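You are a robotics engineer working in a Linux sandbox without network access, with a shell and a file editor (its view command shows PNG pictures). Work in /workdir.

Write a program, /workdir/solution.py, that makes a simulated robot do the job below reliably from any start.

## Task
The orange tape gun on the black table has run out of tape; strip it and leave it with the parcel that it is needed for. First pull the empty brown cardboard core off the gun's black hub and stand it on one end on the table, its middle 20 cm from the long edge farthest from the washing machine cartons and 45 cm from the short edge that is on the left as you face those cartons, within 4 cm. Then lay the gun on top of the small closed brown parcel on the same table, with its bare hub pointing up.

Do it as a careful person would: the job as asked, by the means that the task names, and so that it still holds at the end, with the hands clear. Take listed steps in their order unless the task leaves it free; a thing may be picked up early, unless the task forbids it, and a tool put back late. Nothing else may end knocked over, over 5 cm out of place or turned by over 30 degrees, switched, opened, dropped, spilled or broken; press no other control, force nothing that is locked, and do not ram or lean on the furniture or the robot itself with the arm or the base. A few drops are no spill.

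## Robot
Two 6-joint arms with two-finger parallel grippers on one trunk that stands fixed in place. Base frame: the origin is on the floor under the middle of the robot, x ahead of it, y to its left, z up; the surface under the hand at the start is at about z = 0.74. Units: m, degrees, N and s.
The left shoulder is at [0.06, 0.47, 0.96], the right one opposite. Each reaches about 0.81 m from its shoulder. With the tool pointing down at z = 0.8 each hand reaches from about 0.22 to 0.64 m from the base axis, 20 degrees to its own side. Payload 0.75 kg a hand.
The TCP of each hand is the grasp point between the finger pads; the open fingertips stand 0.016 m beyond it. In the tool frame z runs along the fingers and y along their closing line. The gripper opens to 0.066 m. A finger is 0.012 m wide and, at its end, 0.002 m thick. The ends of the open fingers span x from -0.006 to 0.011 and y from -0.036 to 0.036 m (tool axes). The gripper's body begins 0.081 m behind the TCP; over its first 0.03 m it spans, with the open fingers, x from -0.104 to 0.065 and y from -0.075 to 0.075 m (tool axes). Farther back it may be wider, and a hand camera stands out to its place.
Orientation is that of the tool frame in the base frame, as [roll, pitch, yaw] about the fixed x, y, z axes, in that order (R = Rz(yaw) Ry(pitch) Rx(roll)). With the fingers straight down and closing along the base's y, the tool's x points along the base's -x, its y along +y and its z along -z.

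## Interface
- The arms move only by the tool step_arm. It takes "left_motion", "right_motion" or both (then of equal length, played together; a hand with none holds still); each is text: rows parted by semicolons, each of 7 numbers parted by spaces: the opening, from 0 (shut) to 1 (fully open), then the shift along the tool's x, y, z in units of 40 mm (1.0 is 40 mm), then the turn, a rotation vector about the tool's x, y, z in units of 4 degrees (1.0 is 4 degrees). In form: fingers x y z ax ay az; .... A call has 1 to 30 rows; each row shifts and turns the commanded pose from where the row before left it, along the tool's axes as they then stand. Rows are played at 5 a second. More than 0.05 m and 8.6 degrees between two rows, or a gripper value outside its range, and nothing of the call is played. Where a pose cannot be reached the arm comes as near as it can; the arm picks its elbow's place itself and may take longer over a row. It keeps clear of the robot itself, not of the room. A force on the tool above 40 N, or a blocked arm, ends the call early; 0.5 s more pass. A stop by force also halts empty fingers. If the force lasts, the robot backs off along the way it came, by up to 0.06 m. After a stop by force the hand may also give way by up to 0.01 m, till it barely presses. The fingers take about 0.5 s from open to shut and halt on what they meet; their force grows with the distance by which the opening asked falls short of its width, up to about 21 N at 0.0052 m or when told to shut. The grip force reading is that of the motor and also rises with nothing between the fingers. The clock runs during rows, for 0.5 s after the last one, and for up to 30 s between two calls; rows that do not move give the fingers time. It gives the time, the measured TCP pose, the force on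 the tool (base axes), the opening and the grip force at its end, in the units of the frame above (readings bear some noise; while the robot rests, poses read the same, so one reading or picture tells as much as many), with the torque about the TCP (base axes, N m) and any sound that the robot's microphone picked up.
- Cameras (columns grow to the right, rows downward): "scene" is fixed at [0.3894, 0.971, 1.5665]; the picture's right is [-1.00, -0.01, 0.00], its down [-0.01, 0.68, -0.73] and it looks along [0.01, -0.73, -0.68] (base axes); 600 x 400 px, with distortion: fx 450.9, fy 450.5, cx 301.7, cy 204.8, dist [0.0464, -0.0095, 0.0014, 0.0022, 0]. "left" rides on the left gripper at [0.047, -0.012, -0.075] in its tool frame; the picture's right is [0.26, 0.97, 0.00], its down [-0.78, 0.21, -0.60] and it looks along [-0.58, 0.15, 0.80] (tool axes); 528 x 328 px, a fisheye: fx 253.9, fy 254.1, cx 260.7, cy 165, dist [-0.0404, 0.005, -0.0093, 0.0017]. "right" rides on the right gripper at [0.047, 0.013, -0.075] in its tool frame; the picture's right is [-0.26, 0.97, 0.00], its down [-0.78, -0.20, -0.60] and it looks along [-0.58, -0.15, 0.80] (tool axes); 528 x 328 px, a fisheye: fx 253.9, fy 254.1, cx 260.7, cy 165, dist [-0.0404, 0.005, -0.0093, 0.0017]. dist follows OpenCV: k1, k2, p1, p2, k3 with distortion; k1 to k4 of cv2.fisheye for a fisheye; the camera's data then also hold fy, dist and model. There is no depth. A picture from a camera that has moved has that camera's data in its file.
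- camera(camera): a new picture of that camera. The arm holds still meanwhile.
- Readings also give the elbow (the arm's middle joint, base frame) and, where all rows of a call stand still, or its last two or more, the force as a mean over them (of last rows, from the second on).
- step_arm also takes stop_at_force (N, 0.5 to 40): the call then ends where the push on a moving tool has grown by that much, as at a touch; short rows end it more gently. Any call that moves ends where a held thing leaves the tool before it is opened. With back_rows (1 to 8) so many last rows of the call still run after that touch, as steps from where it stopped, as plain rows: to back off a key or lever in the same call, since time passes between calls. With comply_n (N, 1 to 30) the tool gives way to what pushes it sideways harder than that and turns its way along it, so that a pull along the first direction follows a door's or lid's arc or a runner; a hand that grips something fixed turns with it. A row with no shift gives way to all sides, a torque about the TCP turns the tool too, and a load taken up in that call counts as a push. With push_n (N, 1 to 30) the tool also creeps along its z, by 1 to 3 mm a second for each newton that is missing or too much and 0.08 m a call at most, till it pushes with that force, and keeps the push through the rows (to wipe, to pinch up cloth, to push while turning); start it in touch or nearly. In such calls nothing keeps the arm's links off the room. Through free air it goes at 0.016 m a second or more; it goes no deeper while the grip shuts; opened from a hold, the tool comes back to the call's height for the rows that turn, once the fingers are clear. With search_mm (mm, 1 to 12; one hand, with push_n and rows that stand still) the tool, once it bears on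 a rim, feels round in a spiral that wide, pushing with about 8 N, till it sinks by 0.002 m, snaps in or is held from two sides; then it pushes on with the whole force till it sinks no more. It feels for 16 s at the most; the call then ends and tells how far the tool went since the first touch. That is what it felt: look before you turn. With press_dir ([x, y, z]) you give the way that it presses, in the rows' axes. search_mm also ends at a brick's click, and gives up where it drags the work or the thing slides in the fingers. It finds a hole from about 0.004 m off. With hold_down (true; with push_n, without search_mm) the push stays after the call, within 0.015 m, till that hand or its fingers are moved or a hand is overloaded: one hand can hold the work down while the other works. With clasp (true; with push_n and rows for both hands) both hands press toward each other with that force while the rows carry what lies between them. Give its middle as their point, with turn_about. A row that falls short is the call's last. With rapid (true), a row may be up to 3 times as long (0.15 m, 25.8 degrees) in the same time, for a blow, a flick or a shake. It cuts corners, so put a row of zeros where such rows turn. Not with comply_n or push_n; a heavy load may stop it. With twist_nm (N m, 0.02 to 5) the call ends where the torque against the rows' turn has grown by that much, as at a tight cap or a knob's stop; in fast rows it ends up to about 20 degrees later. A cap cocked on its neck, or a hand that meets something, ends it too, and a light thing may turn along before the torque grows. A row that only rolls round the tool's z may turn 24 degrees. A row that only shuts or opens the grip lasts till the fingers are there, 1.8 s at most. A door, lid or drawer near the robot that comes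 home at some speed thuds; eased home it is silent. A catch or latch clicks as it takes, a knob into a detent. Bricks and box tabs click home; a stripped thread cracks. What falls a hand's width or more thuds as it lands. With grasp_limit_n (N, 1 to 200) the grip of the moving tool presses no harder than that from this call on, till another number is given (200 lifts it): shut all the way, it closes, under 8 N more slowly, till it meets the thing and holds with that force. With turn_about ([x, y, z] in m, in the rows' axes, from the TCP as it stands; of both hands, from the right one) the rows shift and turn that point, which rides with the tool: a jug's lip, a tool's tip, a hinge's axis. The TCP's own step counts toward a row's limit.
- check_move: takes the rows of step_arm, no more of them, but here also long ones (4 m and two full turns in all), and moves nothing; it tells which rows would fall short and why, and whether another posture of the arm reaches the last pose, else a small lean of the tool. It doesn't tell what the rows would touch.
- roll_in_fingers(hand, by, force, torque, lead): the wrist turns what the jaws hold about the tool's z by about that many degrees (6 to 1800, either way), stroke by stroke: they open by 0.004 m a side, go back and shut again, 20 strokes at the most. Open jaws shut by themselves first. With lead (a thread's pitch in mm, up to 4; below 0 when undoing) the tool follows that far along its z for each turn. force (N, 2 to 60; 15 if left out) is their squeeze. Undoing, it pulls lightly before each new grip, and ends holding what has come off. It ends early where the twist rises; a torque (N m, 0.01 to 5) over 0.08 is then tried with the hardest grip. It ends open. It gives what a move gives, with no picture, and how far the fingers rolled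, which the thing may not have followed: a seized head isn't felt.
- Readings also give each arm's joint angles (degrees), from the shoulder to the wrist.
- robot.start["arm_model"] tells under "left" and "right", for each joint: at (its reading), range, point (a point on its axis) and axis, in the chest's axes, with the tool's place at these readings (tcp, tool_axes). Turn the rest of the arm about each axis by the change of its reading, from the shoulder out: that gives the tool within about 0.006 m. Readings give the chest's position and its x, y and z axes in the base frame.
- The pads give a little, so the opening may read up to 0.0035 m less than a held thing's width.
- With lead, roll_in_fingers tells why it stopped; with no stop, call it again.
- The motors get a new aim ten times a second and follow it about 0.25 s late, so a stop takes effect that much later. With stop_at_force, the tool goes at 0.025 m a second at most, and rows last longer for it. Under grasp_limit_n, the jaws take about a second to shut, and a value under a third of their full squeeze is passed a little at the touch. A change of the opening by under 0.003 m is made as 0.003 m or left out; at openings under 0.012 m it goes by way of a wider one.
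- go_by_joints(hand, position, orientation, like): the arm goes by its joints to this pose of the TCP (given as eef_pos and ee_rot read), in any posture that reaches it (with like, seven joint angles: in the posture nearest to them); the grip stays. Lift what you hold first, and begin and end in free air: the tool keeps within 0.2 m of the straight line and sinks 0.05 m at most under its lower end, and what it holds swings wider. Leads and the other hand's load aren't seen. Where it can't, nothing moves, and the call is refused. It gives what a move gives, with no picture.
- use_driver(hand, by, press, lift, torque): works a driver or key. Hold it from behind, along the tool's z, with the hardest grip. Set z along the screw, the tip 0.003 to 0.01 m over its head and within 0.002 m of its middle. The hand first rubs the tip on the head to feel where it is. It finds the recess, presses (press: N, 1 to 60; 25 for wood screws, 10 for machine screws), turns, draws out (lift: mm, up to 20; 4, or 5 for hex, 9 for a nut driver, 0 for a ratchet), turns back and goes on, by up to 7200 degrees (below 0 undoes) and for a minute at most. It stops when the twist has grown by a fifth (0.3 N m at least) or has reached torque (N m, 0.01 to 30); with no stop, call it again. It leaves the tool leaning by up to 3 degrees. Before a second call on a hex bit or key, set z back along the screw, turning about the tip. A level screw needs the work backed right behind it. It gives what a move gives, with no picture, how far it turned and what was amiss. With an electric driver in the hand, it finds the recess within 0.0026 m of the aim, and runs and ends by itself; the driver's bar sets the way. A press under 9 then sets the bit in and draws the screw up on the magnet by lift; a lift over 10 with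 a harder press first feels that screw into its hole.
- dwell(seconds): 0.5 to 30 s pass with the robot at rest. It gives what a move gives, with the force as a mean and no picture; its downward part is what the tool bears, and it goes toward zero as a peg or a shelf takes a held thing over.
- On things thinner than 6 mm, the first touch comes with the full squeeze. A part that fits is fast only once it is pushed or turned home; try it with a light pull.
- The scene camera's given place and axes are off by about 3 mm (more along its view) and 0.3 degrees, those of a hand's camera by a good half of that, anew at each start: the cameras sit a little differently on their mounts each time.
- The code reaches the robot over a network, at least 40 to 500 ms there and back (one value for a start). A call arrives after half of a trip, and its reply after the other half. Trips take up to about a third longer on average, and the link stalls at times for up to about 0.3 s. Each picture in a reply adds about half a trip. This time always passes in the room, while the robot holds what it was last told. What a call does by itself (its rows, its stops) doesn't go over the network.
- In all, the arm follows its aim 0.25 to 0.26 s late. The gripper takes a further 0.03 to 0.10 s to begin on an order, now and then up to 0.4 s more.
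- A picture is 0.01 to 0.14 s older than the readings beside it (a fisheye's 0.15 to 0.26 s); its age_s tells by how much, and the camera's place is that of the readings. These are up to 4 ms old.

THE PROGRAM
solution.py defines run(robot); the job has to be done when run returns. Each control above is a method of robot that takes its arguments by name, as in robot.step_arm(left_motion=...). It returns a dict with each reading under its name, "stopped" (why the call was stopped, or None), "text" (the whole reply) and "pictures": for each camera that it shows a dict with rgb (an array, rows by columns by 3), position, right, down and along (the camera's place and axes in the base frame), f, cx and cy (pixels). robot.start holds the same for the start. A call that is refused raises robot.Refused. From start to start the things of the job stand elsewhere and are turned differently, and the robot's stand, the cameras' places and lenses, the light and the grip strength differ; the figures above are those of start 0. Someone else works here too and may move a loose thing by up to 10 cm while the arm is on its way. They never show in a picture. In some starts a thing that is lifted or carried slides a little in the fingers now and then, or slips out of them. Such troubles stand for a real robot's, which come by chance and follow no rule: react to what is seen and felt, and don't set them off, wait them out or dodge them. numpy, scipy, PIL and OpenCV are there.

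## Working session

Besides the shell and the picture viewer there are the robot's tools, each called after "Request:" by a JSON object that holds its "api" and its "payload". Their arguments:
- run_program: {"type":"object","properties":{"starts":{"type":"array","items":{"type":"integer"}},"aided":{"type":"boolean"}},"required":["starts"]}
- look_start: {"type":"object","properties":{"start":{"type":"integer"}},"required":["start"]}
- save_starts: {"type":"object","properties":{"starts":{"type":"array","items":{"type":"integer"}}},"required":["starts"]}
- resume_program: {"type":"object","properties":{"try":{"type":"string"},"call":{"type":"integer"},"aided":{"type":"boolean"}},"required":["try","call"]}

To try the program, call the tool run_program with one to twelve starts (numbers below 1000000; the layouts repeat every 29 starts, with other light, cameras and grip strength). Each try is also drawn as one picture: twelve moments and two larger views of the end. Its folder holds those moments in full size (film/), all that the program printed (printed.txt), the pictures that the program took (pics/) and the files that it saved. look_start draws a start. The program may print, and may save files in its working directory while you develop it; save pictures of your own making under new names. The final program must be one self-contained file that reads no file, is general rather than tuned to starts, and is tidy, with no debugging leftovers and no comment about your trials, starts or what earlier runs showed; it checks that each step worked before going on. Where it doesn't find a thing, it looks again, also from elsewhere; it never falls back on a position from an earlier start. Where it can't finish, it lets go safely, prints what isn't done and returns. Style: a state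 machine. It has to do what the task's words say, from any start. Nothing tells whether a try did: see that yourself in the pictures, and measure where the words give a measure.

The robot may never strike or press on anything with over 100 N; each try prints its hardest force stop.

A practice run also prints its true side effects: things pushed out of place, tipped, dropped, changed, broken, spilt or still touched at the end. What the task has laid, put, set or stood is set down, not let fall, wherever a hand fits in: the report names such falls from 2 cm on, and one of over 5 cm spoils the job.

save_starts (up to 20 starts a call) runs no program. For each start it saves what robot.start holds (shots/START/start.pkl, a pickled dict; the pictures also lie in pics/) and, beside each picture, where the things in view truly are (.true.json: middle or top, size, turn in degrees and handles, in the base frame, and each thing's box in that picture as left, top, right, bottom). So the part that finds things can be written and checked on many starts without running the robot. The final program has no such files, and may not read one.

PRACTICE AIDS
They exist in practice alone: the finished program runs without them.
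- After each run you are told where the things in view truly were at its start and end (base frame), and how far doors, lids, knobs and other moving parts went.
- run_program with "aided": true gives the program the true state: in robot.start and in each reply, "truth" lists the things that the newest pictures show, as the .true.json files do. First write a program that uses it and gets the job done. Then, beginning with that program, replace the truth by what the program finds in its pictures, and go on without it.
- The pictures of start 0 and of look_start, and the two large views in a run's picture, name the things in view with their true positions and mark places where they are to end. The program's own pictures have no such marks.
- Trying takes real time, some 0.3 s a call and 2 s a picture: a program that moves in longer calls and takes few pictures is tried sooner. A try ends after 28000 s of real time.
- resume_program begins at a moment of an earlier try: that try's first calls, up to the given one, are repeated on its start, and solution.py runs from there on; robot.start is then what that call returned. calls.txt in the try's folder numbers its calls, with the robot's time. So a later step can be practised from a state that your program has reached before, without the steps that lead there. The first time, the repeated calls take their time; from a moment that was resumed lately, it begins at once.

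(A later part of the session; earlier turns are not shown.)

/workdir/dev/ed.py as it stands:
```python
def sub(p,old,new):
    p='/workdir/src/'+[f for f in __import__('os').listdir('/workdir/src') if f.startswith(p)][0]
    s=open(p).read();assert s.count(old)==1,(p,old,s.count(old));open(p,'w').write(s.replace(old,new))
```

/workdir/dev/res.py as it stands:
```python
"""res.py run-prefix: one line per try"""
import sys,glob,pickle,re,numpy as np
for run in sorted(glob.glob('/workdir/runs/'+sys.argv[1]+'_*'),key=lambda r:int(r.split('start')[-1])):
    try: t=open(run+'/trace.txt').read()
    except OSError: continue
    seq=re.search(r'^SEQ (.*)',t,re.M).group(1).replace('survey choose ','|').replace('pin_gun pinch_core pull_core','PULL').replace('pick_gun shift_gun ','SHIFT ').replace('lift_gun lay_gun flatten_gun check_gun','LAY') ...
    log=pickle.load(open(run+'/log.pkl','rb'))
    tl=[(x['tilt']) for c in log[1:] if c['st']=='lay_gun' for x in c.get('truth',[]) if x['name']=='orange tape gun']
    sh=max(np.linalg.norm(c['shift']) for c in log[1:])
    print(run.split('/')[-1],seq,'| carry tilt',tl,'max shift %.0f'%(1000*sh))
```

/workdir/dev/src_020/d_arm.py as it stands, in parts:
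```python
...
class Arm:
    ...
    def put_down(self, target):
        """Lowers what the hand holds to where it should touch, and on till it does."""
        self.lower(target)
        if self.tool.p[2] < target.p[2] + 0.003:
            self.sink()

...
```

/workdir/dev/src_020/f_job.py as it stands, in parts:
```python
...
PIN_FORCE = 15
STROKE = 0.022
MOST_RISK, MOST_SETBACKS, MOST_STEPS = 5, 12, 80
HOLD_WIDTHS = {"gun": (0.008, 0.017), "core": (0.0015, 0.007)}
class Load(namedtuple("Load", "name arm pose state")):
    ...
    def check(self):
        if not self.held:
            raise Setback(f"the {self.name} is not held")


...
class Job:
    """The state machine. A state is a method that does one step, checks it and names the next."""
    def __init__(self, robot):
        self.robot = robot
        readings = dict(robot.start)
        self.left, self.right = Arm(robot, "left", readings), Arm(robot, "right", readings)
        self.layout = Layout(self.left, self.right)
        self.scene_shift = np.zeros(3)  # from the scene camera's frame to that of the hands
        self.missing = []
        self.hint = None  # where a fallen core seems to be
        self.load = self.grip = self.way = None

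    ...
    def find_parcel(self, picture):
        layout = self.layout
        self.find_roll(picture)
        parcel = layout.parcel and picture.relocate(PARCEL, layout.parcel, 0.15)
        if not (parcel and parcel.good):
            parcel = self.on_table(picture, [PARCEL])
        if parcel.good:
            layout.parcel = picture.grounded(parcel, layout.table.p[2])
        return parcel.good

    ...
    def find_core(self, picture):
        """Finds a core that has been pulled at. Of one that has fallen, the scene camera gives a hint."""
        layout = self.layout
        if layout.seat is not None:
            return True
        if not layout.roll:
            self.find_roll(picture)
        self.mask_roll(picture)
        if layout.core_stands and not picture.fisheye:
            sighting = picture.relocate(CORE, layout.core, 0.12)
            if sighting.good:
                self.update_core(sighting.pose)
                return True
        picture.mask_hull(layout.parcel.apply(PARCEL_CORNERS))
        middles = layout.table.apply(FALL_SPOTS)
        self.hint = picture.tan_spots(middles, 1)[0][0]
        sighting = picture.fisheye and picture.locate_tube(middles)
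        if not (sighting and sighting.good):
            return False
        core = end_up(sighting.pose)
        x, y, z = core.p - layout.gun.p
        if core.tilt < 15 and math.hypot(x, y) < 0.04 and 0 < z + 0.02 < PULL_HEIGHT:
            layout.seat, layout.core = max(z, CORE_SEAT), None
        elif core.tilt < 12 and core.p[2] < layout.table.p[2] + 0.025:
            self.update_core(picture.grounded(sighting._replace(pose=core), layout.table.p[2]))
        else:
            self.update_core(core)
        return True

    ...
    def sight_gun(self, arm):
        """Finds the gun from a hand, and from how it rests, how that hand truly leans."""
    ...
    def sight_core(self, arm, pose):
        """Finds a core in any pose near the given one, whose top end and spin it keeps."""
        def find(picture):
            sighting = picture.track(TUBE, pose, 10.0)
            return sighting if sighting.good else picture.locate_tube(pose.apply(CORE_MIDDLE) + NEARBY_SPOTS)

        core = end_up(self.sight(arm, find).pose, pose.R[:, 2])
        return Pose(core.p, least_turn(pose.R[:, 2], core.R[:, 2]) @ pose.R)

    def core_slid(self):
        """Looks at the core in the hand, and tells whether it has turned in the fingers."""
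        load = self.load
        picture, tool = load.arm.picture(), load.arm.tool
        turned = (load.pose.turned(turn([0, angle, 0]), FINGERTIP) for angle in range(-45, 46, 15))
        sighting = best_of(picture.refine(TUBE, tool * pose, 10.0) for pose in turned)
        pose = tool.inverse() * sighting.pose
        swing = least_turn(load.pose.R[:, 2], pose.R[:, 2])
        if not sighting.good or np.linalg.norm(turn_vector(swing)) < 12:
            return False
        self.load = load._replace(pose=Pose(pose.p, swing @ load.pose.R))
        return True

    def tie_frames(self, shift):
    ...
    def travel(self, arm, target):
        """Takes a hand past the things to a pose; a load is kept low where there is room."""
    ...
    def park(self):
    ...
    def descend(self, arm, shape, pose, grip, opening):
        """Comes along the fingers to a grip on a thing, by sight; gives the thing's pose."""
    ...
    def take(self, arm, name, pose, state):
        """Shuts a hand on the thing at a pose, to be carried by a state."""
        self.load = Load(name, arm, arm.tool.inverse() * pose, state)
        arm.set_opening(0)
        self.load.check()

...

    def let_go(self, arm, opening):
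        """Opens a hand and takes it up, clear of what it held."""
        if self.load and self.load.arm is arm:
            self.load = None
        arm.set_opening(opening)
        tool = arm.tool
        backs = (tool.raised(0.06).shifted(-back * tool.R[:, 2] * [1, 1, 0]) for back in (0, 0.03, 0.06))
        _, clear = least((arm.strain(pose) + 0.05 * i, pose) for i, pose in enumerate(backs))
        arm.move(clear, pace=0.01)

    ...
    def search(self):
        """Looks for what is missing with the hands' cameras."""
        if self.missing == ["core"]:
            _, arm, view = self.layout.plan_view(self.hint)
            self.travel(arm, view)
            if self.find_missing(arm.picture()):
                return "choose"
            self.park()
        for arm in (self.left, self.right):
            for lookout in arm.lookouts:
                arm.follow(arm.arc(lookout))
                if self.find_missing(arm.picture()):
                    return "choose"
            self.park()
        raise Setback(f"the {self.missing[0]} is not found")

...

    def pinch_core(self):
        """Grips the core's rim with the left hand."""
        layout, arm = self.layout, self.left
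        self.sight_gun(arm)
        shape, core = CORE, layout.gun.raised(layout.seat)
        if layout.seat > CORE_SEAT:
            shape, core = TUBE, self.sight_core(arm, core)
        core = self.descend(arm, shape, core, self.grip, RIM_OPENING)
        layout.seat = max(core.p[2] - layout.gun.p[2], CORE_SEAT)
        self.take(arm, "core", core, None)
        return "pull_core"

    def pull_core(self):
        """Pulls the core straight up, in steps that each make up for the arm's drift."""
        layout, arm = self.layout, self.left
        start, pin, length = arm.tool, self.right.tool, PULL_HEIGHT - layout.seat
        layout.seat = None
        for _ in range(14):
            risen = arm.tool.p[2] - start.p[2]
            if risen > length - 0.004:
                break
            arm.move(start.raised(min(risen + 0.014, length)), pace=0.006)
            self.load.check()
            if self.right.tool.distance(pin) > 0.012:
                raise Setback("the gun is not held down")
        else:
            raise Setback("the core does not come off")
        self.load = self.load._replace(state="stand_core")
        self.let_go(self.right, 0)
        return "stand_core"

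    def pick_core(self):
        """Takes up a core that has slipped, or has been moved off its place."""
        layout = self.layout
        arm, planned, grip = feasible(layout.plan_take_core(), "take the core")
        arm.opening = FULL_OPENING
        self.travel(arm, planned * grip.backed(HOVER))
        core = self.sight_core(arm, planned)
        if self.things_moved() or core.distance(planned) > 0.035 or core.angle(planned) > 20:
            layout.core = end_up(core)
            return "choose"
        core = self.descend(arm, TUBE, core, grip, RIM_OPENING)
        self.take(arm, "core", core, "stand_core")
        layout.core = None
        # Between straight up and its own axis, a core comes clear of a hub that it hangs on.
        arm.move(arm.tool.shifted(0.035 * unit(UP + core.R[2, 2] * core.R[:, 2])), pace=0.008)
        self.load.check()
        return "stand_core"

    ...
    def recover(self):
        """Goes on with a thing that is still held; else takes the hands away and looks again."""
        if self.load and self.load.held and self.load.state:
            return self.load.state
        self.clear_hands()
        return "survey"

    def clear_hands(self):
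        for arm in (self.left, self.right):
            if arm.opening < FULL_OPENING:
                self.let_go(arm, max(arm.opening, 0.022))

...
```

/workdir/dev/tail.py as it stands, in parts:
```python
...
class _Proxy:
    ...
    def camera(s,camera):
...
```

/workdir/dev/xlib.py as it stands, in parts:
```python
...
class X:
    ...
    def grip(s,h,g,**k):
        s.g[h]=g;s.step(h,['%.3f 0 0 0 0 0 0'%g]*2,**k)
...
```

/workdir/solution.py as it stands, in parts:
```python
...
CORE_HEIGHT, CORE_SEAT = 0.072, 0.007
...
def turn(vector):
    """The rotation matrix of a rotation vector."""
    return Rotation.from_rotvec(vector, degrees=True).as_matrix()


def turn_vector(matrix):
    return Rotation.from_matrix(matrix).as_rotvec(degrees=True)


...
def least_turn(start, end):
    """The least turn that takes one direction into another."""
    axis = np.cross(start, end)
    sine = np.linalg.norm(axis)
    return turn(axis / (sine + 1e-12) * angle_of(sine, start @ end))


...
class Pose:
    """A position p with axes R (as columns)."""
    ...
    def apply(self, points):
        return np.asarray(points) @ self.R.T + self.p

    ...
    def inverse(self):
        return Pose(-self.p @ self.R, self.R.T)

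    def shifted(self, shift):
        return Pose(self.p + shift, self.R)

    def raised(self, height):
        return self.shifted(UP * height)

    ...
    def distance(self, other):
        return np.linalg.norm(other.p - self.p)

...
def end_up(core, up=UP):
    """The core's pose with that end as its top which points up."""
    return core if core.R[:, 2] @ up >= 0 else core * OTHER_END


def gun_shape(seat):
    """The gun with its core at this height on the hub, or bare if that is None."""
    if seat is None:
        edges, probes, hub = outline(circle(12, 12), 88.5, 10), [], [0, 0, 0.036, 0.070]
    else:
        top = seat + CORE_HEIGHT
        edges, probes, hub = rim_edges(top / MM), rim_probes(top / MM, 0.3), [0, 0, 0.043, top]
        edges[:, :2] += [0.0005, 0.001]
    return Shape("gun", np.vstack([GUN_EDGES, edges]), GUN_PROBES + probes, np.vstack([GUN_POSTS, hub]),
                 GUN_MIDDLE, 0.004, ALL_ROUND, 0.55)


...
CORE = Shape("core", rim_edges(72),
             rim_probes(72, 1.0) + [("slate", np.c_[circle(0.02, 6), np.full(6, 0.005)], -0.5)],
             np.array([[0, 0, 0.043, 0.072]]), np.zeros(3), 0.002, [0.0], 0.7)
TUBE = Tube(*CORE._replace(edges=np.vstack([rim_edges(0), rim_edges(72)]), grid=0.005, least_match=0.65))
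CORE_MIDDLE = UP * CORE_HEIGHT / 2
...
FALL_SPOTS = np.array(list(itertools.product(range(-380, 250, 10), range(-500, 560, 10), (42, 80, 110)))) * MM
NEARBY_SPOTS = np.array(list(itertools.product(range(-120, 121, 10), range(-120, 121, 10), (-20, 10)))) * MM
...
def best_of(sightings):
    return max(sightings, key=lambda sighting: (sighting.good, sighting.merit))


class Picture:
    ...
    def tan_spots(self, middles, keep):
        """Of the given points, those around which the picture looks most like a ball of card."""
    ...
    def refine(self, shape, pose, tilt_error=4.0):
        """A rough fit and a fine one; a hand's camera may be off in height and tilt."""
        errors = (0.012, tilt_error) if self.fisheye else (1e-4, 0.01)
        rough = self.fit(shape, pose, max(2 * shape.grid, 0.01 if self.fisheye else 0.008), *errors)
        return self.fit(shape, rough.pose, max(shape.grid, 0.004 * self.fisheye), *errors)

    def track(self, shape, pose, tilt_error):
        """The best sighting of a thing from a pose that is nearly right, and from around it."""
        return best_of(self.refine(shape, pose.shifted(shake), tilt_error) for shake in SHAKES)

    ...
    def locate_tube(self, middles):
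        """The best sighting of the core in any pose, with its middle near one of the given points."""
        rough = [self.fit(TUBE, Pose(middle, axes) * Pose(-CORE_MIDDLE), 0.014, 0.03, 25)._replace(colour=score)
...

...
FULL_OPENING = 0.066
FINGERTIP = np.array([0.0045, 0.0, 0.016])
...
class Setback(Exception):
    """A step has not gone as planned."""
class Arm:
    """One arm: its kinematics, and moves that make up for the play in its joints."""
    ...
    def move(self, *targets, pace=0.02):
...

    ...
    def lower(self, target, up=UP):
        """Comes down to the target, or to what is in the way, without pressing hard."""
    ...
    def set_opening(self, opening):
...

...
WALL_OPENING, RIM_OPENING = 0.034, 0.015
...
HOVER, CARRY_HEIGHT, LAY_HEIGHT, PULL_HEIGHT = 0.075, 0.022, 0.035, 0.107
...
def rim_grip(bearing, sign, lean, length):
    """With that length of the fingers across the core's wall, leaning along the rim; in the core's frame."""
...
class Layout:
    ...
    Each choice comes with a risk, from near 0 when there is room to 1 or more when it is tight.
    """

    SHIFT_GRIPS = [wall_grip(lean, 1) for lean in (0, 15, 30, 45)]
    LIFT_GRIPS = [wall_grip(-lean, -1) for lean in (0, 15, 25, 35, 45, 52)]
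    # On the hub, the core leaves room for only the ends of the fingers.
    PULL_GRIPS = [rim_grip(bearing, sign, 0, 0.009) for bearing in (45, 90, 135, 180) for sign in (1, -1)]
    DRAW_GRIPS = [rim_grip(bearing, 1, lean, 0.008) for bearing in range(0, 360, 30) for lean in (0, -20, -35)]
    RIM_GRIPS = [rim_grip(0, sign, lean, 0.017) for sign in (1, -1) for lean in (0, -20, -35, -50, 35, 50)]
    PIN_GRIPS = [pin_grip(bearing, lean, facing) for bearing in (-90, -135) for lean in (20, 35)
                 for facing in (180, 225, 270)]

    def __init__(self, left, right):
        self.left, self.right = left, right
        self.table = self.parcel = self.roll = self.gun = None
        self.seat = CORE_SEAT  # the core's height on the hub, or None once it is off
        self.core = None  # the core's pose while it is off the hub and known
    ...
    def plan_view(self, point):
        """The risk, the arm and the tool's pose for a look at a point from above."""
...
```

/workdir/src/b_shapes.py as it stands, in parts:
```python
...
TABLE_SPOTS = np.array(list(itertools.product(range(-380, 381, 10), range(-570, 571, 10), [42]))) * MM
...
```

```bash
cd /workdir; cat > /tmp/e.py <<'E'
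exec(open('dev/ed.py').read())
sub('f','''        self.hint = None  # where a fallen core seems to be
''','''        self.hints = []  # where a fallen core may be
''')
sub('f','''        middles = layout.table.apply(FALL_SPOTS)
        self.hint = picture.tan_spots(middles, 1)[0][0]
        sighting = picture.fisheye and picture.locate_tube(middles)
        if not (sighting and sighting.good):
            return False
        core = end_up(sighting.pose)
''','''        if not picture.fisheye:
            self.hints += picture.tan_spots(layout.table.apply(TABLE_SPOTS), 1)
            return False
        sighting = picture.locate_tube(layout.table, layout.gun, picture.camera.p, 0.3)
        if not sighting.good:
            return False
        core = end_up(sighting.pose)
''')
sub('f','''            sighting = picture.track(TUBE, pose, 10.0)
            return sighting if sighting.good else picture.locate_tube(pose.apply(CORE_MIDDLE) + NEARBY_SPOTS)
''','''            sighting = best_of([picture.track(CORE, pose, 4.0), picture.track(TUBE, pose, 10.0)])
            return sighting if sighting.good else picture.locate_tube(layout.table, layout.gun, pose.p, 0.15)
''')
sub('f','''        """Finds a core in any pose near the given one, whose top end and spin it keeps."""
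''','''        """Finds a core in any pose near the given one, whose top end and spin it keeps."""
        layout = self.layout

''')
sub('f','''        """Looks at the core in the hand, and tells whether it has turned in the fingers."""
        load = self.load
        picture, tool = load.arm.picture(), load.arm.tool
        turned = (load.pose.turned(turn([0, angle, 0]), FINGERTIP) for angle in range(-45, 46, 15))
        sighting = best_of(picture.refine(TUBE, tool * pose, 10.0) for pose in turned)
        pose = tool.inverse() * sighting.pose
        swing = least_turn(load.pose.R[:, 2], pose.R[:, 2])
        if not sighting.good or np.linalg.norm(turn_vector(swing)) < 12:
            return False
        self.load = load._replace(pose=Pose(pose.p, swing @ load.pose.R))
        return True
''','''        """Looks at the core in the hand, and tells whether it has slid or turned in the fingers."""
        load = self.load
        picture, tool = load.arm.picture(), load.arm.tool
        guesses = (load.pose.turned(turn([0, angle, 0]), FINGERTIP).shifted([0, 0, slide])
                   for angle in range(-45, 46, 15) for slide in (0, 0.012))
        sighting = best_of(picture.refine(TUBE, tool * guess, 10.0) for guess in guesses)
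        seen = tool.inverse() * sighting.pose
        pose = Pose(seen.p, least_turn(load.pose.R[:, 2], seen.R[:, 2]) @ load.pose.R)
        if not sighting.good or (pose.angle(load.pose) < 12 and abs(pose.p[2] - load.pose.p[2]) < 0.006):
            return False
        self.load = load._replace(pose=pose)
        return True
''')
sub('f','''        if self.missing == ["core"]:
            _, arm, view = self.layout.plan_view(self.hint)
            self.travel(arm, view)
''','''        while self.missing == ["core"] and self.hints:
            _, arm, view = self.layout.plan_view(self.hints.pop(0))
            self.travel(arm, view)
''')
sub('f','''        layout = self.layout
        self.park()
        on_hub = layout.seat is not None
''','''        layout, self.hints = self.layout, []
        self.park()
        on_hub = layout.seat is not None
''')
old=open('src/f_job.py').read()
a=old.index('    def pinch_core(self):');b=old.index('    def pick_core(self):')
sub('f',old[a:b],'''    def pinch_core(self):
        """Grips the core's rim with the left hand, as deep as the hub allows."""
        layout, arm = self.layout, self.left
        self.sight_gun(arm)
        core = layout.gun.raised(layout.seat)
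        if layout.seat > CORE_SEAT:
            core = self.sight_core(arm, core)
        room = np.clip(core.p[2] - layout.gun.p[2] - CORE_SEAT, 0, DEEPER)
        core = self.descend(arm, core_shape(core), core, self.grip.raised(-room), RIM_OPENING)
        self.take(arm, "core", core, None)
        layout.seat = None
        return "ease_core" if room < DEEPER / 2 else "pull_core"

    def ease_core(self):
        """Pulls the core up a little, and takes a deeper hold of what then stands out over the hub."""
        arm = self.left
        tool, core = arm.tool, arm.tool * self.load.pose
        self.pull(DEEPER)
        arm.set_opening(RIM_OPENING)
        arm.lower(tool)
        sighting = arm.picture().track(CORE, core.raised(DEEPER), 1.0)
        self.take(arm, "core", sighting.righted if sighting.good else core, None)
        return "pull_core"

    def pull_core(self):
        """Pulls the core off the hub."""
        core = self.left.tool * self.load.pose
        self.pull(self.layout.gun.p[2] + PULL_HEIGHT - core.p[2])
        self.load = self.load._replace(state="stand_core")
        self.let_go(self.right, 0)
        return "stand_core"

''')
sub('f','''    def let_go(self, arm, opening):''','''    def pull(self, length):
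        """Pulls the core straight up, in steps that each make up for the arm's drift."""
        arm = self.left
        start, pin = arm.tool, self.right.tool
        for _ in range(14):
            risen = arm.tool.p[2] - start.p[2]
            if risen > length - 0.004:
                return
            arm.move(start.raised(min(risen + 0.014, length)), pace=0.006)
            self.load.check()
            if self.right.tool.distance(pin) > 0.012:
                raise Setback("the gun is not held down")
        raise Setback("the core does not come off")

    def let_go(self, arm, opening):''')
sub('f','''        core = self.descend(arm, TUBE, core, grip, RIM_OPENING)
''','''        core = self.descend(arm, core_shape(core), core, grip, RIM_OPENING)
''')
sub('f','''            return self.load.state
        self.clear_hands()
''','''            return self.load.state
        if self.load and self.load.name == "core":
            self.hints = [np.r_[self.load.arm.tool.p[:2], self.layout.table.p[2] + CORE_HEIGHT]]
        self.clear_hands()
''')
sub('f','''STROKE = 0.022
''','''DEEPER = 0.016  # by this the core is eased off the hub, to be gripped that much deeper
STROKE = 0.022
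''')
sub('b','''def gun_shape(seat):''','''def core_shape(core):
    """What to fit to a core in this pose: where it is upright, its top rim is enough."""
    return CORE if core.tilt < 8 else TUBE


def gun_shape(seat):''')
sub('e','rim_grip(0, sign, lean, 0.017)','rim_grip(0, sign, lean, 0.020)')
E
python3 /tmp/e.py; grep -n "NEARBY\|FALL_SPOTS\|self.hint\b" src/*.py
cat > dev/resume_tail.py <<'E'

# ---- dev resume: begin with the core off the hub
_ap=Arm.picture
def _pic(self,reply=None):
    if reply is not None and self.side not in reply.get('pictures',{}): return None
    return _ap(self,reply)
Arm.picture=_pic
_ji=Job.__init__
def _init(self,robot):
    _ji(self,robot);self.layout.seat=None
    for a in (self.left,self.right):
        a.opening=FULL_OPENING
    if RESUME_HINT: self.hints=[np.array(RESUME_HINT)]
Job.__init__=_init
E
cat > dev/build.sh <<'E'
#!/bin/sh
cd /workdir
if [ "$1" = final ]; then cat src/[a-z]_*.py > solution.py; else cat src/[a-z]_*.py dev/tail.py > solution.py; fi
if [ "$1" = resume ]; then cat dev/resume_tail.py >> solution.py; echo "RESUME_HINT=${2:-None}" >> solution.py; fi
python3 -c "import solution" && echo built
E
dev/build.sh
```

```text
built
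```

Request:
{"api": "run_program", "payload": {"starts": [5,10,14,19,13], "aided": true}}

```text
start 5: the program ran to its end; ended at 201 s after 95 calls; force stops 0; side effects: none; picture: runs/021_start5/film.png
truly, at the start (base frame, m): empty tape core middle [0.447, -0.077, 0.783], turned 60.0 degrees; packing table top [0.555, 0.05, 0.74], turned -90.0 degrees; orange tape gun middle [0.537, -0.116, 0.782], turned -90.0 degrees; parcel middle [0.726, 0.201, 0.8], turned -16.0 degrees; orange gun brake knob middle [0.447, -0.078, 0.823], turned to 0.0 degrees (shut 0.0, open 180.0); orange gun hub middle [0.447, -0.079, 0.777], turned to -0.0 degrees (shut 0.0, open 360.0); orange gun wiper middle [0.446, -0.196, 0.782], turned to 0.0 degrees (shut -20.0, open 50.0); orange gun roller middle [0.511, -0.176, 0.782], turned to -0.0 degrees (shut 0.0, open 360.0); orange gun tape guide middle [0.538, -0.158, 0.786], turned to -0.2 degrees (shut 0.0, open 38.0); clear tape roll middle [0.468, -0.312, 0.776], turned -165.0 degrees; third clear tape length middle [0.447, -0.366, 0.776], turned to 0.0 degrees (shut 0.0, open 140.0)
truly, at the end (base frame, m): empty tape core middle [0.357, 0.194, 0.776], turned 67.0 degrees; packing table top [0.555, 0.05, 0.74], turned -90.0 degrees; orange tape gun middle [0.713, 0.241, 0.902], turned -8.0 degrees; parcel middle [0.726, 0.201, 0.8], turned -16.0 degrees; clear tape roll middle [0.468, -0.312, 0.776], turned -165.0 degrees; third clear tape length middle [0.447, -0.366, 0.776], turned to 0.0 degrees (shut 0.0, open 140.0); fourth clear tape length middle [0.468, -0.37, 0.776], turned to 0.0 degrees (shut 0.0, open 140.0); orange gun hub spring middle [0.635, 0.18, 0.898], slid to -0.0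 (shut 0.0, open 0.004)
truly, parts that move: orange gun brake knob turns from 0 (shut) to 180 (open) degrees: 0 at the start, 0 to 0 on the way, 0 at the end; orange gun hub turns from 0 (shut) to 360 (open) degrees: -0 at the start, -3.1 to 4 on the way, -0.7 at the end; orange gun wiper turns from -20 (shut) to 50 (open) degrees: 0 at the start, 0 to 0 on the way, -0 at the end; orange gun roller turns from 0 (shut) to 360 (open) degrees: -0 at the start, -0.1 to -0 on the way, -0.1 at the end; orange gun tape guide turns from 0 (shut) to 38 (open) degrees: -0.2 at the start, -0.2 to -0.2 on the way, -0.2 at the end; third clear tape length turns from 0 (shut) to 140 (open) degrees: 0 at the start, 0 to 0 on the way, 0 at the end; fourth clear tape length turns from 0 (shut) to 140 (open) degrees: 0 at the start, 0 to 0 on the way, 0 at the end; orange gun hub spring slides from 0 (shut) to 4 (open) mm: 1.6 at the start, -0 to 4 on the way, -0 at the end
Done: the core stands on its place and the gun lies on the parcel.

start 10: the program ran to its end; ended at 225 s after 88 calls; force stops 0; side effects: none; picture: runs/021_start10/film.png
truly, at the start (base frame, m): empty tape core middle [0.447, -0.077, 0.783], turned 60.0 degrees; packing table top [0.555, 0.05, 0.74], turned -90.0 degrees; orange tape gun middle [0.537, -0.116, 0.782], turned -90.0 degrees; parcel middle [0.713, 0.143, 0.8], turned 107.0 degrees; orange gun brake knob middle [0.447, -0.078, 0.823], turned to 0.0 degrees (shut 0.0, open 180.0); orange gun hub middle [0.447, -0.079, 0.777], turned to -0.0 degrees (shut 0.0, open 360.0); orange gun wiper middle [0.446, -0.196, 0.782], turned to 0.0 degrees (shut -20.0, open 50.0); orange gun roller middle [0.511, -0.176,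 0.782], turned to -0.0 degrees (shut 0.0, open 360.0); orange gun tape guide middle [0.538, -0.158, 0.786], turned to -0.2 degrees (shut 0.0, open 38.0); clear tape roll middle [0.468, -0.312, 0.776], turned -165.0 degrees; clear tape end middle [0.523, -0.295, 0.776], turned to 0.0 degrees (shut 0.0, open 140.0)
truly, at the end (base frame, m): empty tape core middle [0.352, 0.191, 0.776], turned 118.0 degrees; orange tape gun middle [0.697, 0.176, 0.902], turned -17.0 degrees; parcel middle [0.713, 0.143, 0.8], turned 107.0 degrees; clear tape roll middle [0.468, -0.312, 0.776], turned -165.0 degrees; clear tape end middle [0.523, -0.295, 0.776], turned to 0.0 degrees (shut 0.0, open 140.0); eighth clear tape length middle [0.525, -0.316, 0.776], turned to 0.0 degrees (shut 0.0, open 140.0); orange gun hub spring middle [0.609, 0.128, 0.898], slid to -0.0 (shut 0.0, open 0.004); orange gun brake knob middle [0.633, 0.102, 0.942], turned to 0.0 degrees (shut 0.0, open 180.0)
truly, parts that move: orange gun brake knob turns from 0 (shut) to 180 (open) degrees: 0 at the start, 0 to 0 on the way, 0 at the end; orange gun hub turns from 0 (shut) to 360 (open) degrees: -0 at the start, -0.5 to 0.2 on the way, -0.5 at the end; orange gun wiper turns from -20 (shut) to 50 (open) degrees: 0 at the start, 0 to 0 on the way, -0 at the end; orange gun roller turns from 0 (shut) to 360 (open) degrees: -0 at the start, -0.1 to -0 on the way, -0.1 at the end; orange gun tape guide turns from 0 (shut) to 38 (open) degrees: -0.2 at the start, -0.2 to -0.2 on the way, -0.2 at the end; clear tape end turns from 0 (shut) to 140 (open) degrees: 0 at the start, 0 to 0 on the way, 0 at the end; eighth clear tape length turns from 0 (shut) to 140 (open) degrees: 0 at the start, 0 to 0 on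 the way, 0 at the end; orange gun hub spring slides from 0 (shut) to 4 (open) mm: 1.6 at the start, -0 to 2 on the way, -0 at the end
Done: the core stands on its place and the gun lies on the parcel.

start 14: the program ran to its end; ended at 212 s after 93 calls; force stops 0; side effects: none; picture: runs/021_start14/film.png
truly, at the start (base frame, m): empty tape core middle [0.447, -0.077, 0.783], turned 60.0 degrees; packing table top [0.555, 0.05, 0.74], turned -90.0 degrees; orange tape gun middle [0.537, -0.116, 0.782], turned -90.0 degrees; parcel middle [0.699, 0.148, 0.8], turned -24.0 degrees; orange gun brake knob middle [0.447, -0.078, 0.823], turned to 0.0 degrees (shut 0.0, open 180.0); orange gun hub middle [0.447, -0.079, 0.777], turned to -0.0 degrees (shut 0.0, open 360.0); orange gun wiper middle [0.446, -0.196, 0.782], turned to 0.0 degrees (shut -20.0, open 50.0); orange gun roller middle [0.511, -0.176, 0.782], turned to -0.0 degrees (shut 0.0, open 360.0); orange gun tape guide middle [0.538, -0.158, 0.786], turned to -0.2 degrees (shut 0.0, open 38.0); clear tape roll middle [0.468, -0.312, 0.776], turned -165.0 degrees; sixth clear tape length middle [0.507, -0.354, 0.776], turned to 0.0 degrees (shut 0.0, open 140.0); fifth clear tape length middle [0.489, -0.365, 0.776], turned to -0.0 degrees (shut 0.0, open 140.0)
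truly, at the end (base frame, m): empty tape core middle [0.35, 0.206, 0.776], turned 119.0 degrees; packing table top [0.555, 0.05, 0.74], turned -90.0 degrees; orange tape gun middle [0.682, 0.175, 0.902], turned -19.0 degrees; parcel middle [0.699, 0.148, 0.8], turned -24.0 degrees; clear tape roll middle [0.468, -0.312, 0.776], turned -165.0 degrees; fifth clear tape length middle [0.489, -0.365, 0.776], turned to -0.0 degrees (shut 0.0, open 140.0); sixth clear tape length middle [0.507, -0.354, 0.776], turned to 0.0 degrees (shut 0.0, open 140.0); orange gun hub spring middle [0.594, 0.128, 0.898], slid to -0.0 (shut 0.0, open 0.004); orange gun brake knob middle [0.617, 0.101, 0.942], turned to 0.0 degrees (shut 0.0, open 180.0); orange gun hub middle [0.618, 0.101, 0.897], turned to 0.1 degrees (shut 0.0, open 360.0)
truly, parts that move: orange gun brake knob turns from 0 (shut) to 180 (open) degrees: 0 at the start, 0 to 0 on the way, 0 at the end; orange gun hub turns from 0 (shut) to 360 (open) degrees: -0 at the start, -0 to 3.3 on the way, 0.1 at the end; orange gun wiper turns from -20 (shut) to 50 (open) degrees: 0 at the start, 0 to 0 on the way, 0 at the end; orange gun roller turns from 0 (shut) to 360 (open) degrees: -0 at the start, -0.1 to -0 on the way, -0.1 at the end; orange gun tape guide turns from 0 (shut) to 38 (open) degrees: -0.2 at the start, -0.2 to -0.2 on the way, -0.2 at the end; sixth clear tape length turns from 0 (shut) to 140 (open) degrees: 0 at the start, 0 to 0 on the way, 0 at the end; fifth clear tape length turns from 0 (shut) to 140 (open) degrees: -0 at the start, -0 to -0 on the way, -0 at the end; orange gun hub spring slides from 0 (shut) to 4 (open) mm: 1.6 at the start, -0 to 3.6 on the way, -0 at the end
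Done: the core stands on its place and the gun lies on the parcel.

start 19: the program ran to its end; ended at 220 s after 91 calls; force stops 0; side effects: none; picture: runs/021_start19/film.png
truly, at the start (base frame, m): empty tape core middle [0.497, -0.227, 0.783], turned 60.0 degrees; packing table top [0.605, -0.1, 0.74], turned -90.0 degrees; orange tape gun middle [0.587, -0.266, 0.782], turned -90.0 degrees; parcel middle [0.706, 0.178, 0.8], turned 140.0 degrees; orange gun brake knob middle [0.497, -0.228, 0.823], turned to 0.0 degrees (shut 0.0, open 180.0); orange gun hub middle [0.497, -0.229, 0.777], turned to -0.0 degrees (shut 0.0, open 360.0); orange gun wiper middle [0.496, -0.346, 0.782], turned to 0.0 degrees (shut -20.0, open 50.0)
truly, at the end (base frame, m): empty tape core middle [0.405, 0.046, 0.776], turned 85.0 degrees; packing table top [0.605, -0.1, 0.74], turned -90.0 degrees; orange tape gun middle [0.679, 0.215, 0.902], turned -10.0 degrees; parcel middle [0.706, 0.178, 0.8], turned 140.0 degrees; orange gun hub spring middle [0.598, 0.155, 0.898], slid to -0.0 (shut 0.0, open 0.004); orange gun brake knob middle [0.626, 0.133, 0.942], turned to 0.0 degrees (shut 0.0, open 180.0); orange gun hub middle [0.626, 0.133, 0.897], turned to 2.1 degrees (shut 0.0, open 360.0)
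truly, parts that move: orange gun brake knob turns from 0 (shut) to 180 (open) degrees: 0 at the start, 0 to 0 on the way, 0 at the end; orange gun hub turns from 0 (shut) to 360 (open) degrees: -0 at the start, -2 to 3.1 on the way, 2.1 at the end; orange gun wiper turns from -20 (shut) to 50 (open) degrees: 0 at the start, 0 to 0 on the way, -0 at the end; orange gun roller turns from 0 (shut) to 360 (open) degrees: -0 at the start, -0.1 to -0 on the way, -0.1 at the end; orange gun tape guide turns from 0 (shut) to 38 (open) degrees: -0.2 at the start, -0.2 to -0.2 on the way, -0.2 at the end; sixth clear tape length turns from 0 (shut) to 140 (open) degrees: 0 at the start, 0 to 0 on the way, 0 at the end; orange gun hub spring slides from 0 (shut) to 4 (open) mm: 1.6 at the start, -0 to 2.8 on the way, -0 at the end
Done: the core stands on its place and the gun lies on the parcel.

start 13: the program ran to its end; ended at 242 s after 112 calls; force stops 1, the hardest at 40 N; side effects: none; picture: runs/021_start13/film.png
truly, at the start (base frame, m): empty tape core middle [0.547, -0.127, 0.783], turned 60.0 degrees; packing table top [0.655, 0.0, 0.74], turned -90.0 degrees; orange tape gun middle [0.637, -0.166, 0.782], turned -90.0 degrees; parcel middle [0.675, 0.108, 0.8], turned 177.0 degrees; orange gun brake knob middle [0.547, -0.128, 0.823], turned to 0.0 degrees (shut 0.0, open 180.0); orange gun hub middle [0.547, -0.129, 0.777], turned to -0.0 degrees (shut 0.0, open 360.0); orange gun wiper middle [0.546, -0.247, 0.782], turned to 0.0 degrees (shut -20.0, open 50.0); orange gun roller middle [0.611, -0.226, 0.782], turned to -0.0 degrees (shut 0.0, open 360.0); orange gun tape guide middle [0.638, -0.208, 0.786], turned to -0.2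 degrees (shut 0.0, open 38.0); clear tape roll middle [0.568, -0.362, 0.776], turned -165.0 degrees
truly, at the end (base frame, m): empty tape core middle [0.444, 0.15, 0.776], turned 88.0 degrees; packing table top [0.655, 0.0, 0.74], turned -90.0 degrees; orange tape gun middle [0.671, 0.138, 0.902], turned -4.0 degrees; parcel middle [0.675, 0.108, 0.8], turned 177.0 degrees; orange gun hub spring middle [0.593, 0.059, 0.898], slid to -0.0 (shut 0.0, open 0.004)
truly, parts that move: orange gun brake knob turns from 0 (shut) to 180 (open) degrees: 0 at the start, 0 to 0 on the way, 0 at the end; orange gun hub turns from 0 (shut) to 360 (open) degrees: -0 at the start, -0.2 to 23.3 on the way, 19.8 at the end; orange gun wiper turns from -20 (shut) to 50 (open) degrees: 0 at the start, 0 to 0 on the way, -0 at the end; orange gun roller turns from 0 (shut) to 360 (open) degrees: -0 at the start, -0.1 to -0 on the way, -0.1 at the end; orange gun tape guide turns from 0 (shut) to 38 (open) degrees: -0.2 at the start, -0.2 to -0.2 on the way, -0.2 at the end; orange gun hub spring slides from 0 (shut) to 4 (open) mm: 1.6 at the start, -0 to 1.6 on the way, -0 at the end; first clear tape length turns from 0 (shut) to 140 (open) degrees: -0 at the start, -0 to -0 on the way, -0 at the end
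Setback in lay_gun: stopped in row 9 (left hand): the force on the tool passed its limit at 40 N (the readings are from after the stop); the commanded pose is now the measured one
Done: the core stands on its place and the gun lies on the parcel.
```

```bash
cd /workdir; python3 dev/res.py 021; for s in 5 10 14 19 13; do echo "--- $s"; sed -n '/== ease_core/,/== survey/p' runs/021_start$s/trace.txt | grep -v "relocate\|hold\|plan_" | cut -c1-150; done
```

```text
021_start5 |SHIFT |pin_gun pinch_core ease_core pull_core stand_core |LAY |finish | carry tilt [6] max shift 12
021_start10 |SHIFT |pin_gun pinch_core ease_core pull_core stand_core |LAY |finish | carry tilt [4] max shift 11
021_start13 |draw_gun |SHIFT |pin_gun pinch_core ease_core pull_core stand_core |lift_gun lay_gun! lay_gun flatten_gun check_gun |finish | carry tilt [6] max shift 26
021_start14 |SHIFT |pin_gun pinch_core ease_core pull_core stand_core |LAY |finish | carry tilt [22] max shift 10
021_start19 |SHIFT |pin_gun pinch_core ease_core pull_core stand_core |LAY |finish | carry tilt [7] max shift 10
--- 5
== ease_core t97 call 39 shift [-4.7 -8.  -3.3]
     set_opening left (0.015,) w 0.0153 [324.7  62.1 850.7] F [ 1.8 -1.5 -7.4]
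     lower left [ 1.3 -1.5  0.4] F [-8.8 14.2  1.8] q [-56.  34.  84.  -1.  59. -58.]
  pic 12 left t104 ('core', [0.324, 0.028, 0.795], 65.0, 0) ('gun', [0.416, -0.004, 0.782], -86.0, 0) ('parcel', [0.726, 0.201, 0.8], -16.0, 0)
      track core [320.6  26.  759.8] yaw 2 tilt 0.2 m0.90 s0.44 c0.00 ok
     set_opening left (0,) w 0.0036 [325.3  62.4 829.3] F [-9.2 13.7  3. ]
== pull_core t105 call 46 shift [-4.7 -8.  -3.3]
     set_opening right (0,) w 0.0 [373.6 -72.3 843.6] F [-3.2 -7.5 20.9]
== stand_core t116 call 55 shift [-4.7 -8.  -3.3]
  pic 13 scene t126 ('core', [0.356, 0.199, 0.798], 67.0, 1) ('gun', [0.415, -0.006, 0.782], -86.0, 0) ('parcel', [0.726, 0.201, 0.8], -16.0, 0)
  pic 14 left t126 ('core', [0.356, 0.199, 0.797], 67.0, 1) ('gun', [0.415, -0.006, 0.782], -86.0, 0) ('parcel', [0.726, 0.201, 0.8], -16.0, 0)
      inhand m0.84 s0.35 [-2.6 -5.2  1.8] [ 0.9  0.  -0. ]
     lower left [ 1.9 -2.5  3.6] F [ 5.7 -8.5 19.2] q [-37.  20. 114.  -3.  44. -35.]
     set_opening left (0.024,) w 0.0245 [358.9 234.1 811.1] F [ 0.5 -2.  -1.3]
== survey t135 call 65 shift [-4.7 -8.  -3.3]
--- 10
== ease_core t106 call 33 shift [ 5.1 -4.9 -7. ]
     set_opening left (0.015,) w 0.0151 [275.  -17.6 852. ] F [-1.1  2.8 -8.9]
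     lower left [0.2 0.4 0.4] F [-9.1 19.   1.4] q [-66.  43.  69.   1.  67.  67.]
  pic 12 left t113 ('core', [0.307, -0.037, 0.798], 63.0, 0) ('gun', [0.398, -0.072, 0.782], -88.0, 0) ('parcel', [0.713, 0.143, 0.8], 107.0, 0)
      track core [306.5 -34.6 766.4] yaw 1 tilt 0.3 m0.98 s0.61 c0.00 ok
     set_opening left (0,) w 0.0032 [275.1 -15.3 830.1] F [-6.4 12.6  2.2]
== pull_core t115 call 40 shift [ 5.1 -4.9 -7. ]
     set_opening right (0,) w 0.0 [ 348.2 -134.7  843.6] F [-5.6 -3.7 21.4]
== stand_core t128 call 49 shift [ 5.1 -4.9 -7. ]
  pic 13 scene t142 ('core', [0.35, 0.193, 0.783], 120.0, 0) ('gun', [0.397, -0.074, 0.782], -87.0, 0) ('parcel', [0.713, 0.143, 0.8], 107.0, 0)
  pic 14 left t142 ('core', [0.349, 0.193, 0.782], 120.0, 0) ('gun', [0.397, -0.074, 0.782], -87.0, 0) ('parcel', [0.713, 0.143, 0.8], 107.0, 0)
      inhand m0.87 s0.41 [-0.1  1.9  3.6] [-0.5  0.4  0. ]
     lower left [ 3.2 -4.7 12.3] F [-5.7  6.5 28.3] q [-49.  21. 113.   0.  43.  25.]
     set_opening left (0.024,) w 0.0241 [307.7 183.7 789.1] F [ 2.6 -1.7  4. ]
== survey t152 call 60 shift [ 5.1 -4.9 -7. ]
--- 14
== ease_core t97 call 34 shift [1.3 7.8 1. ]
     set_opening left (0.015,) w 0.0153 [306.9  25.2 851.5] F [ 3.5 -5.5 -5.5]
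     lower left [0.1 0.4 0.2] F [ 2.9 -5.  11.5] q [-62.  37.  79.   2.  60.  73.]
  pic 12 left t103 ('core', [0.34, 0.01, 0.798], 61.0, 0) ('gun', [0.429, -0.031, 0.782], -92.0, 0) ('parcel', [0.699, 0.148, 0.8], -24.0, 0)
      track core [338.7   3.5 763.6] yaw 0 tilt 0.2 m0.89 s0.60 c0.00 ok
     set_opening left (0,) w 0.0032 [307.9  27.3 825.6] F [-2.2  5.   3.5]
== pull_core t105 call 40 shift [1.3 7.8 1. ]
     set_opening right (0,) w 0.0 [370.5 -87.8 840.9] F [-3.6 -3.9 18.7]
== stand_core t116 call 48 shift [1.3 7.8 1. ]
  pic 13 scene t127 ('core', [0.353, 0.206, 0.788], 118.0, 1) ('gun', [0.425, -0.036, 0.782], -92.0, 0) ('parcel', [0.699, 0.148, 0.8], -24.0, 0)
  pic 14 left t127 ('core', [0.352, 0.206, 0.787], 118.0, 1) ('gun', [0.425, -0.036, 0.782], -92.0, 0) ('parcel', [0.699, 0.148, 0.8], -24.0, 0)
      inhand m0.85 s0.40 [-1.8  3.4 10.7] [-0.9 -0.1  0. ]
  pic 15 scene t130 ('core', [0.35, 0.203, 0.801], 118.0, 1) ('gun', [0.425, -0.036, 0.782], -92.0, 0) ('parcel', [0.699, 0.148, 0.8], -24.0, 0)
  pic 16 left t130 ('core', [0.35, 0.203, 0.801], 118.0, 1) ('gun', [0.425, -0.036, 0.782], -92.0, 0) ('parcel', [0.699, 0.148, 0.8], -24.0, 0)
      inhand m0.82 s0.38 [-1.9  1.3 -2.9] [-0.5 -0.4  0. ]
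     lower left [-1.7  0.5 -0.1] F [ 0.2 -1.9  7.3] q [-50.  18. 116.   1.  43.  25.]
     sink left () w 0.0032 [307.7 185.7 818.1] F [-0.5 -1.2 25. ]
     set_opening left (0.024,) w 0.0241 [306.5 186.5 810.3] F [ 1.5 -3.4  5.3]
== survey t139 call 61 shift [1.3 7.8 1. ]
--- 19
== ease_core t107 call 36 shift [4.1 2.  0.4]
     set_opening left (0.015,) w 0.0151 [287.7 -12.9 852.4] F [-0.9 -1.5 -7.3]
     lower left [0.2 1.4 0.6] F [ 0.8 -3.2  6.3] q [-64.  44.  66.  -1.  70. -63.]
  pic 12 left t113 ('core', [0.285, -0.052, 0.797], 63.0, 0) ('gun', [0.375, -0.089, 0.782], -89.0, 0) ('parcel', [0.706, 0.178, 0.8], 140.0, 0)
      track core [282.4 -50.  763.1] yaw -1 tilt 0.3 m0.91 s0.50 c0.00 ok
     set_opening left (0,) w 0.0033 [288.2 -10.  830.5] F [-3.   4.1  3.2]
== pull_core t115 call 42 shift [4.1 2.  0.4]
     set_opening right (0,) w 0.0 [ 328.3 -149.5  844. ] F [-4.  -3.7 20.6]
== stand_core t128 call 51 shift [4.1 2.  0.4]
  pic 13 scene t141 ('core', [0.404, 0.048, 0.797], 84.0, 0) ('gun', [0.375, -0.089, 0.782], -89.0, 0) ('parcel', [0.706, 0.178, 0.8], 140.0, 0)
  pic 14 left t141 ('core', [0.404, 0.048, 0.797], 84.0, 0) ('gun', [0.375, -0.089, 0.782], -89.0, 0) ('parcel', [0.706, 0.178, 0.8], 140.0, 0)
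      inhand m0.79 s0.33 [-0.5 -2.8  0.8] [ 1.8  0.3 -0. ]
     lower left [0.5 0.2 1. ] F [ 4.1 -5.5  9.6] q [-49.  41.  76.  -1.  63. -68.]
     sink left () w 0.0033 [393.3  85.2 809.6] F [ 3.2 -2.7 18. ]
     set_opening left (0.024,) w 0.0243 [393.4  85.2 809.7] F [ 2.3 -2.2  0. ]
== survey t151 call 61 shift [4.1 2.  0.4]
--- 13
== ease_core t124 call 53 shift [-18.5   7.8  -0.3]
     set_opening left (0.015,) w 0.0146 [333.9  22.8 850.1] F [ 10.9 -18.   -2.9]
     lower left [-0.7  1.6  0.8] F [-7.1 10.2  3.4] q [-59.  42.  71.   2.  67. -81.]
  pic 16 left t131 ('core', [0.348, -0.012, 0.798], 65.0, 0) ('gun', [0.42, -0.078, 0.782], -109.0, 0) ('parcel', [0.675, 0.108, 0.8], 177.0, 0)
      track core [346.3 -12.8 761.7] yaw -24 tilt 0.3 m0.85 s0.44 c0.00 ok
     set_opening left (0,) w 0.0034 [334.9  25.9 827.8] F [-0.1  0.3  4.8]
== pull_core t133 call 60 shift [-18.5   7.8  -0.3]
     set_opening right (0,) w 0.0 [ 348.5 -107.6  840. ] F [-3.1 -2.4 19.8]
== stand_core t144 call 68 shift [-18.5   7.8  -0.3]
  pic 17 scene t153 ('core', [0.44, 0.153, 0.797], 88.0, 2) ('gun', [0.417, -0.08, 0.782], -107.0, 0) ('parcel', [0.675, 0.108, 0.8], 177.0, 0)
  pic 18 left t153 ('core', [0.44, 0.153, 0.797], 88.0, 2) ('gun', [0.417, -0.08, 0.782], -107.0, 0) ('parcel', [0.675, 0.108, 0.8], 177.0, 0)
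      inhand m0.85 s0.28 [ 0.9 -1.3  0.2] [ 1.4 -0.4 -0. ]
     lower left [ 2.2 -0.5  0.9] F [-10.7   8.    3.2] q [-40.  32.  94.   3.  53. -88.]
     sink left () w 0.0034 [414.9 179.7 806.3] F [ 1.  -3.2 13.9]
     set_opening left (0.024,) w 0.0235 [413.1 182.2 798.3] F [ 1.2 -2.   5.7]
== survey t163 call 79 shift [-18.5   7.8  -0.3]
```

```bash
cd /workdir; cat > /tmp/e.py <<'E'
exec(open('dev/ed.py').read())
sub('d','''        """Lowers what the hand holds to where it should touch, and on till it does."""
        self.lower(target)
        if self.tool.p[2] < target.p[2] + 0.003:
''','''        """Lowers what the hand holds to just over where it should touch, and on till it does."""
        self.lower(target.raised(0.005))
        if self.tool.p[2] < target.p[2] + 0.008:
''')
E
python3 /tmp/e.py; for r in 019_start14 019_start19 020_start19 020_start14; do grep -A4 "left the tool" runs/$r/trace.txt | grep -v STOP | cut -c1-120 | sed -n 2,6p; grep -m1 -A3 "== clear_hands" runs/$r/trace.txt | cut -c1-150 | tail -2; done; dev/build.sh resume "[0.39,0.08,0.81]"
```

```text
== recover t122 call 55 shift [1.5 7.5 0.6]
== clear_hands t122 call 55 shift [1.5 7.5 0.6]
     set_opening left (0.022,) w 0.022 [299.3  53.8 951. ] F [-1.8  0.4 -1.7]
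== survey t125 call 57 shift [1.5 7.5 0.6]
== survey t125 call 57 shift [1.5 7.5 0.6]
  pic 12 scene t130 ('core', [0.357, 0.107, 0.783], -14.0, 90) ('gun', [0.415, -0.034, 0.782], -91.0, 0) ('parcel', [0.699, 0.148, 0.8], -24.0, 0)
== recover t121 call 51 shift [3.2 1.2 0.2]
== clear_hands t121 call 51 shift [3.2 1.2 0.2]
     set_opening left (0.022,) w 0.0221 [301.5   1.2 962.5] F [ 4.5 -7.7  2.9]
== survey t128 call 53 shift [3.2 1.2 0.2]
== survey t128 call 53 shift [3.2 1.2 0.2]
  pic 12 scene t140 ('core', [0.312, -0.056, 0.827], 71.0, 42) ('gun', [0.371, -0.091, 0.782], -88.0, 0) ('parcel', [0.706, 0.178, 0.8], 140.0, 0)
== recover t140 call 50 shift [3.2 2.2 2. ]
== clear_hands t140 call 50 shift [3.2 2.2 2. ]
     set_opening left (0.022,) w 0.0221 [393.8  81.  902. ] F [ 4.3 -2.8  0.3]
== survey t144 call 52 shift [3.2 2.2 2. ]
== survey t144 call 52 shift [3.2 2.2 2. ]
  pic 12 scene t150 ('core', [0.406, 0.04, 0.776], 83.0, 0) ('gun', [0.376, -0.09, 0.782], -89.0, 0) ('parcel', [0.706, 0.178, 0.8], 140.0, 0)
== recover t123 call 47 shift [0.9 7.4 1.7]
== clear_hands t123 call 47 shift [0.9 7.4 1.7]
     set_opening left (0.022,) w 0.022 [308.2 195.6 877.5] F [-0.5  0.1 -1.7]
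== survey t126 call 49 shift [0.9 7.4 1.7]
== survey t126 call 49 shift [0.9 7.4 1.7]
  pic 12 scene t130 ('core', [0.394, 0.189, 0.776], 99.0, 0) ('gun', [0.426, -0.03, 0.782], -92.0, 0) ('parcel', [0.699, 0.148, 0.8], -24.0, 0)
built
```

Request:
{"api": "resume_program", "payload": {"try": "020_start19", "call": 52, "aided": true}}

```text
start 19: the program ran to its end; ended at 276 s after 61 calls; force stops 0; side effects: spent core was dropped, not set down; picture: runs/022_start19/film.png
truly, at the start (base frame, m): empty tape core middle [0.497, -0.227, 0.783], turned 60.0 degrees; packing table top [0.605, -0.1, 0.74], turned -90.0 degrees; orange tape gun middle [0.587, -0.266, 0.782], turned -90.0 degrees; parcel middle [0.706, 0.178, 0.8], turned 140.0 degrees; orange gun brake knob middle [0.497, -0.228, 0.823], turned to 0.0 degrees (shut 0.0, open 180.0); orange gun hub middle [0.497, -0.229, 0.777], turned to -0.0 degrees (shut 0.0, open 360.0); orange gun wiper middle [0.496, -0.346, 0.782], turned to 0.0 degrees (shut -20.0, open 50.0)
truly, at the end (base frame, m): empty tape core middle [0.398, 0.043, 0.776], turned 74.0 degrees; packing table top [0.605, -0.1, 0.74], turned -90.0 degrees; orange tape gun middle [0.675, 0.214, 0.902], turned -13.0 degrees; parcel middle [0.706, 0.178, 0.8], turned 141.0 degrees; orange gun hub spring middle [0.591, 0.16, 0.898], slid to -0.0 (shut 0.0, open 0.004); orange gun brake knob middle [0.617, 0.135, 0.942], turned to 0.0 degrees (shut 0.0, open 180.0); orange gun hub middle [0.617, 0.135, 0.897], turned to -0.3 degrees (shut 0.0, open 360.0)
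truly, parts that move: orange gun brake knob turns from 0 (shut) to 180 (open) degrees: 0 at the start, 0 to 0 on the way, 0 at the end; orange gun hub turns from 0 (shut) to 360 (open) degrees: -0 at the start, -0.5 to -0 on the way, -0.3 at the end; orange gun wiper turns from -20 (shut) to 50 (open) degrees: 0 at the start, 0 to 0 on the way, -0 at the end; orange gun roller turns from 0 (shut) to 360 (open) degrees: -0 at the start, -0.1 to -0 on the way, -0.1 at the end; orange gun tape guide turns from 0 (shut) to 38 (open) degrees: -0.2 at the start, -0.2 to -0.2 on the way, -0.2 at the end; sixth clear tape length turns from 0 (shut) to 140 (open) degrees: 0 at the start, 0 to 0 on the way, 0 at the end; orange gun hub spring slides from 0 (shut) to 4 (open) mm: -0 at the start, -0 to -0 on the way, -0 at the end
Done: the core stands on its place and the gun lies on the parcel.
```

```bash
cd /workdir; python3 dev/res.py 022; dev/build.sh resume "[0.30,0.05,0.81]"
```

```text
022_start19 survey search choose pick_core stand_core |LAY |finish | carry tilt [4] max shift 4
built
```

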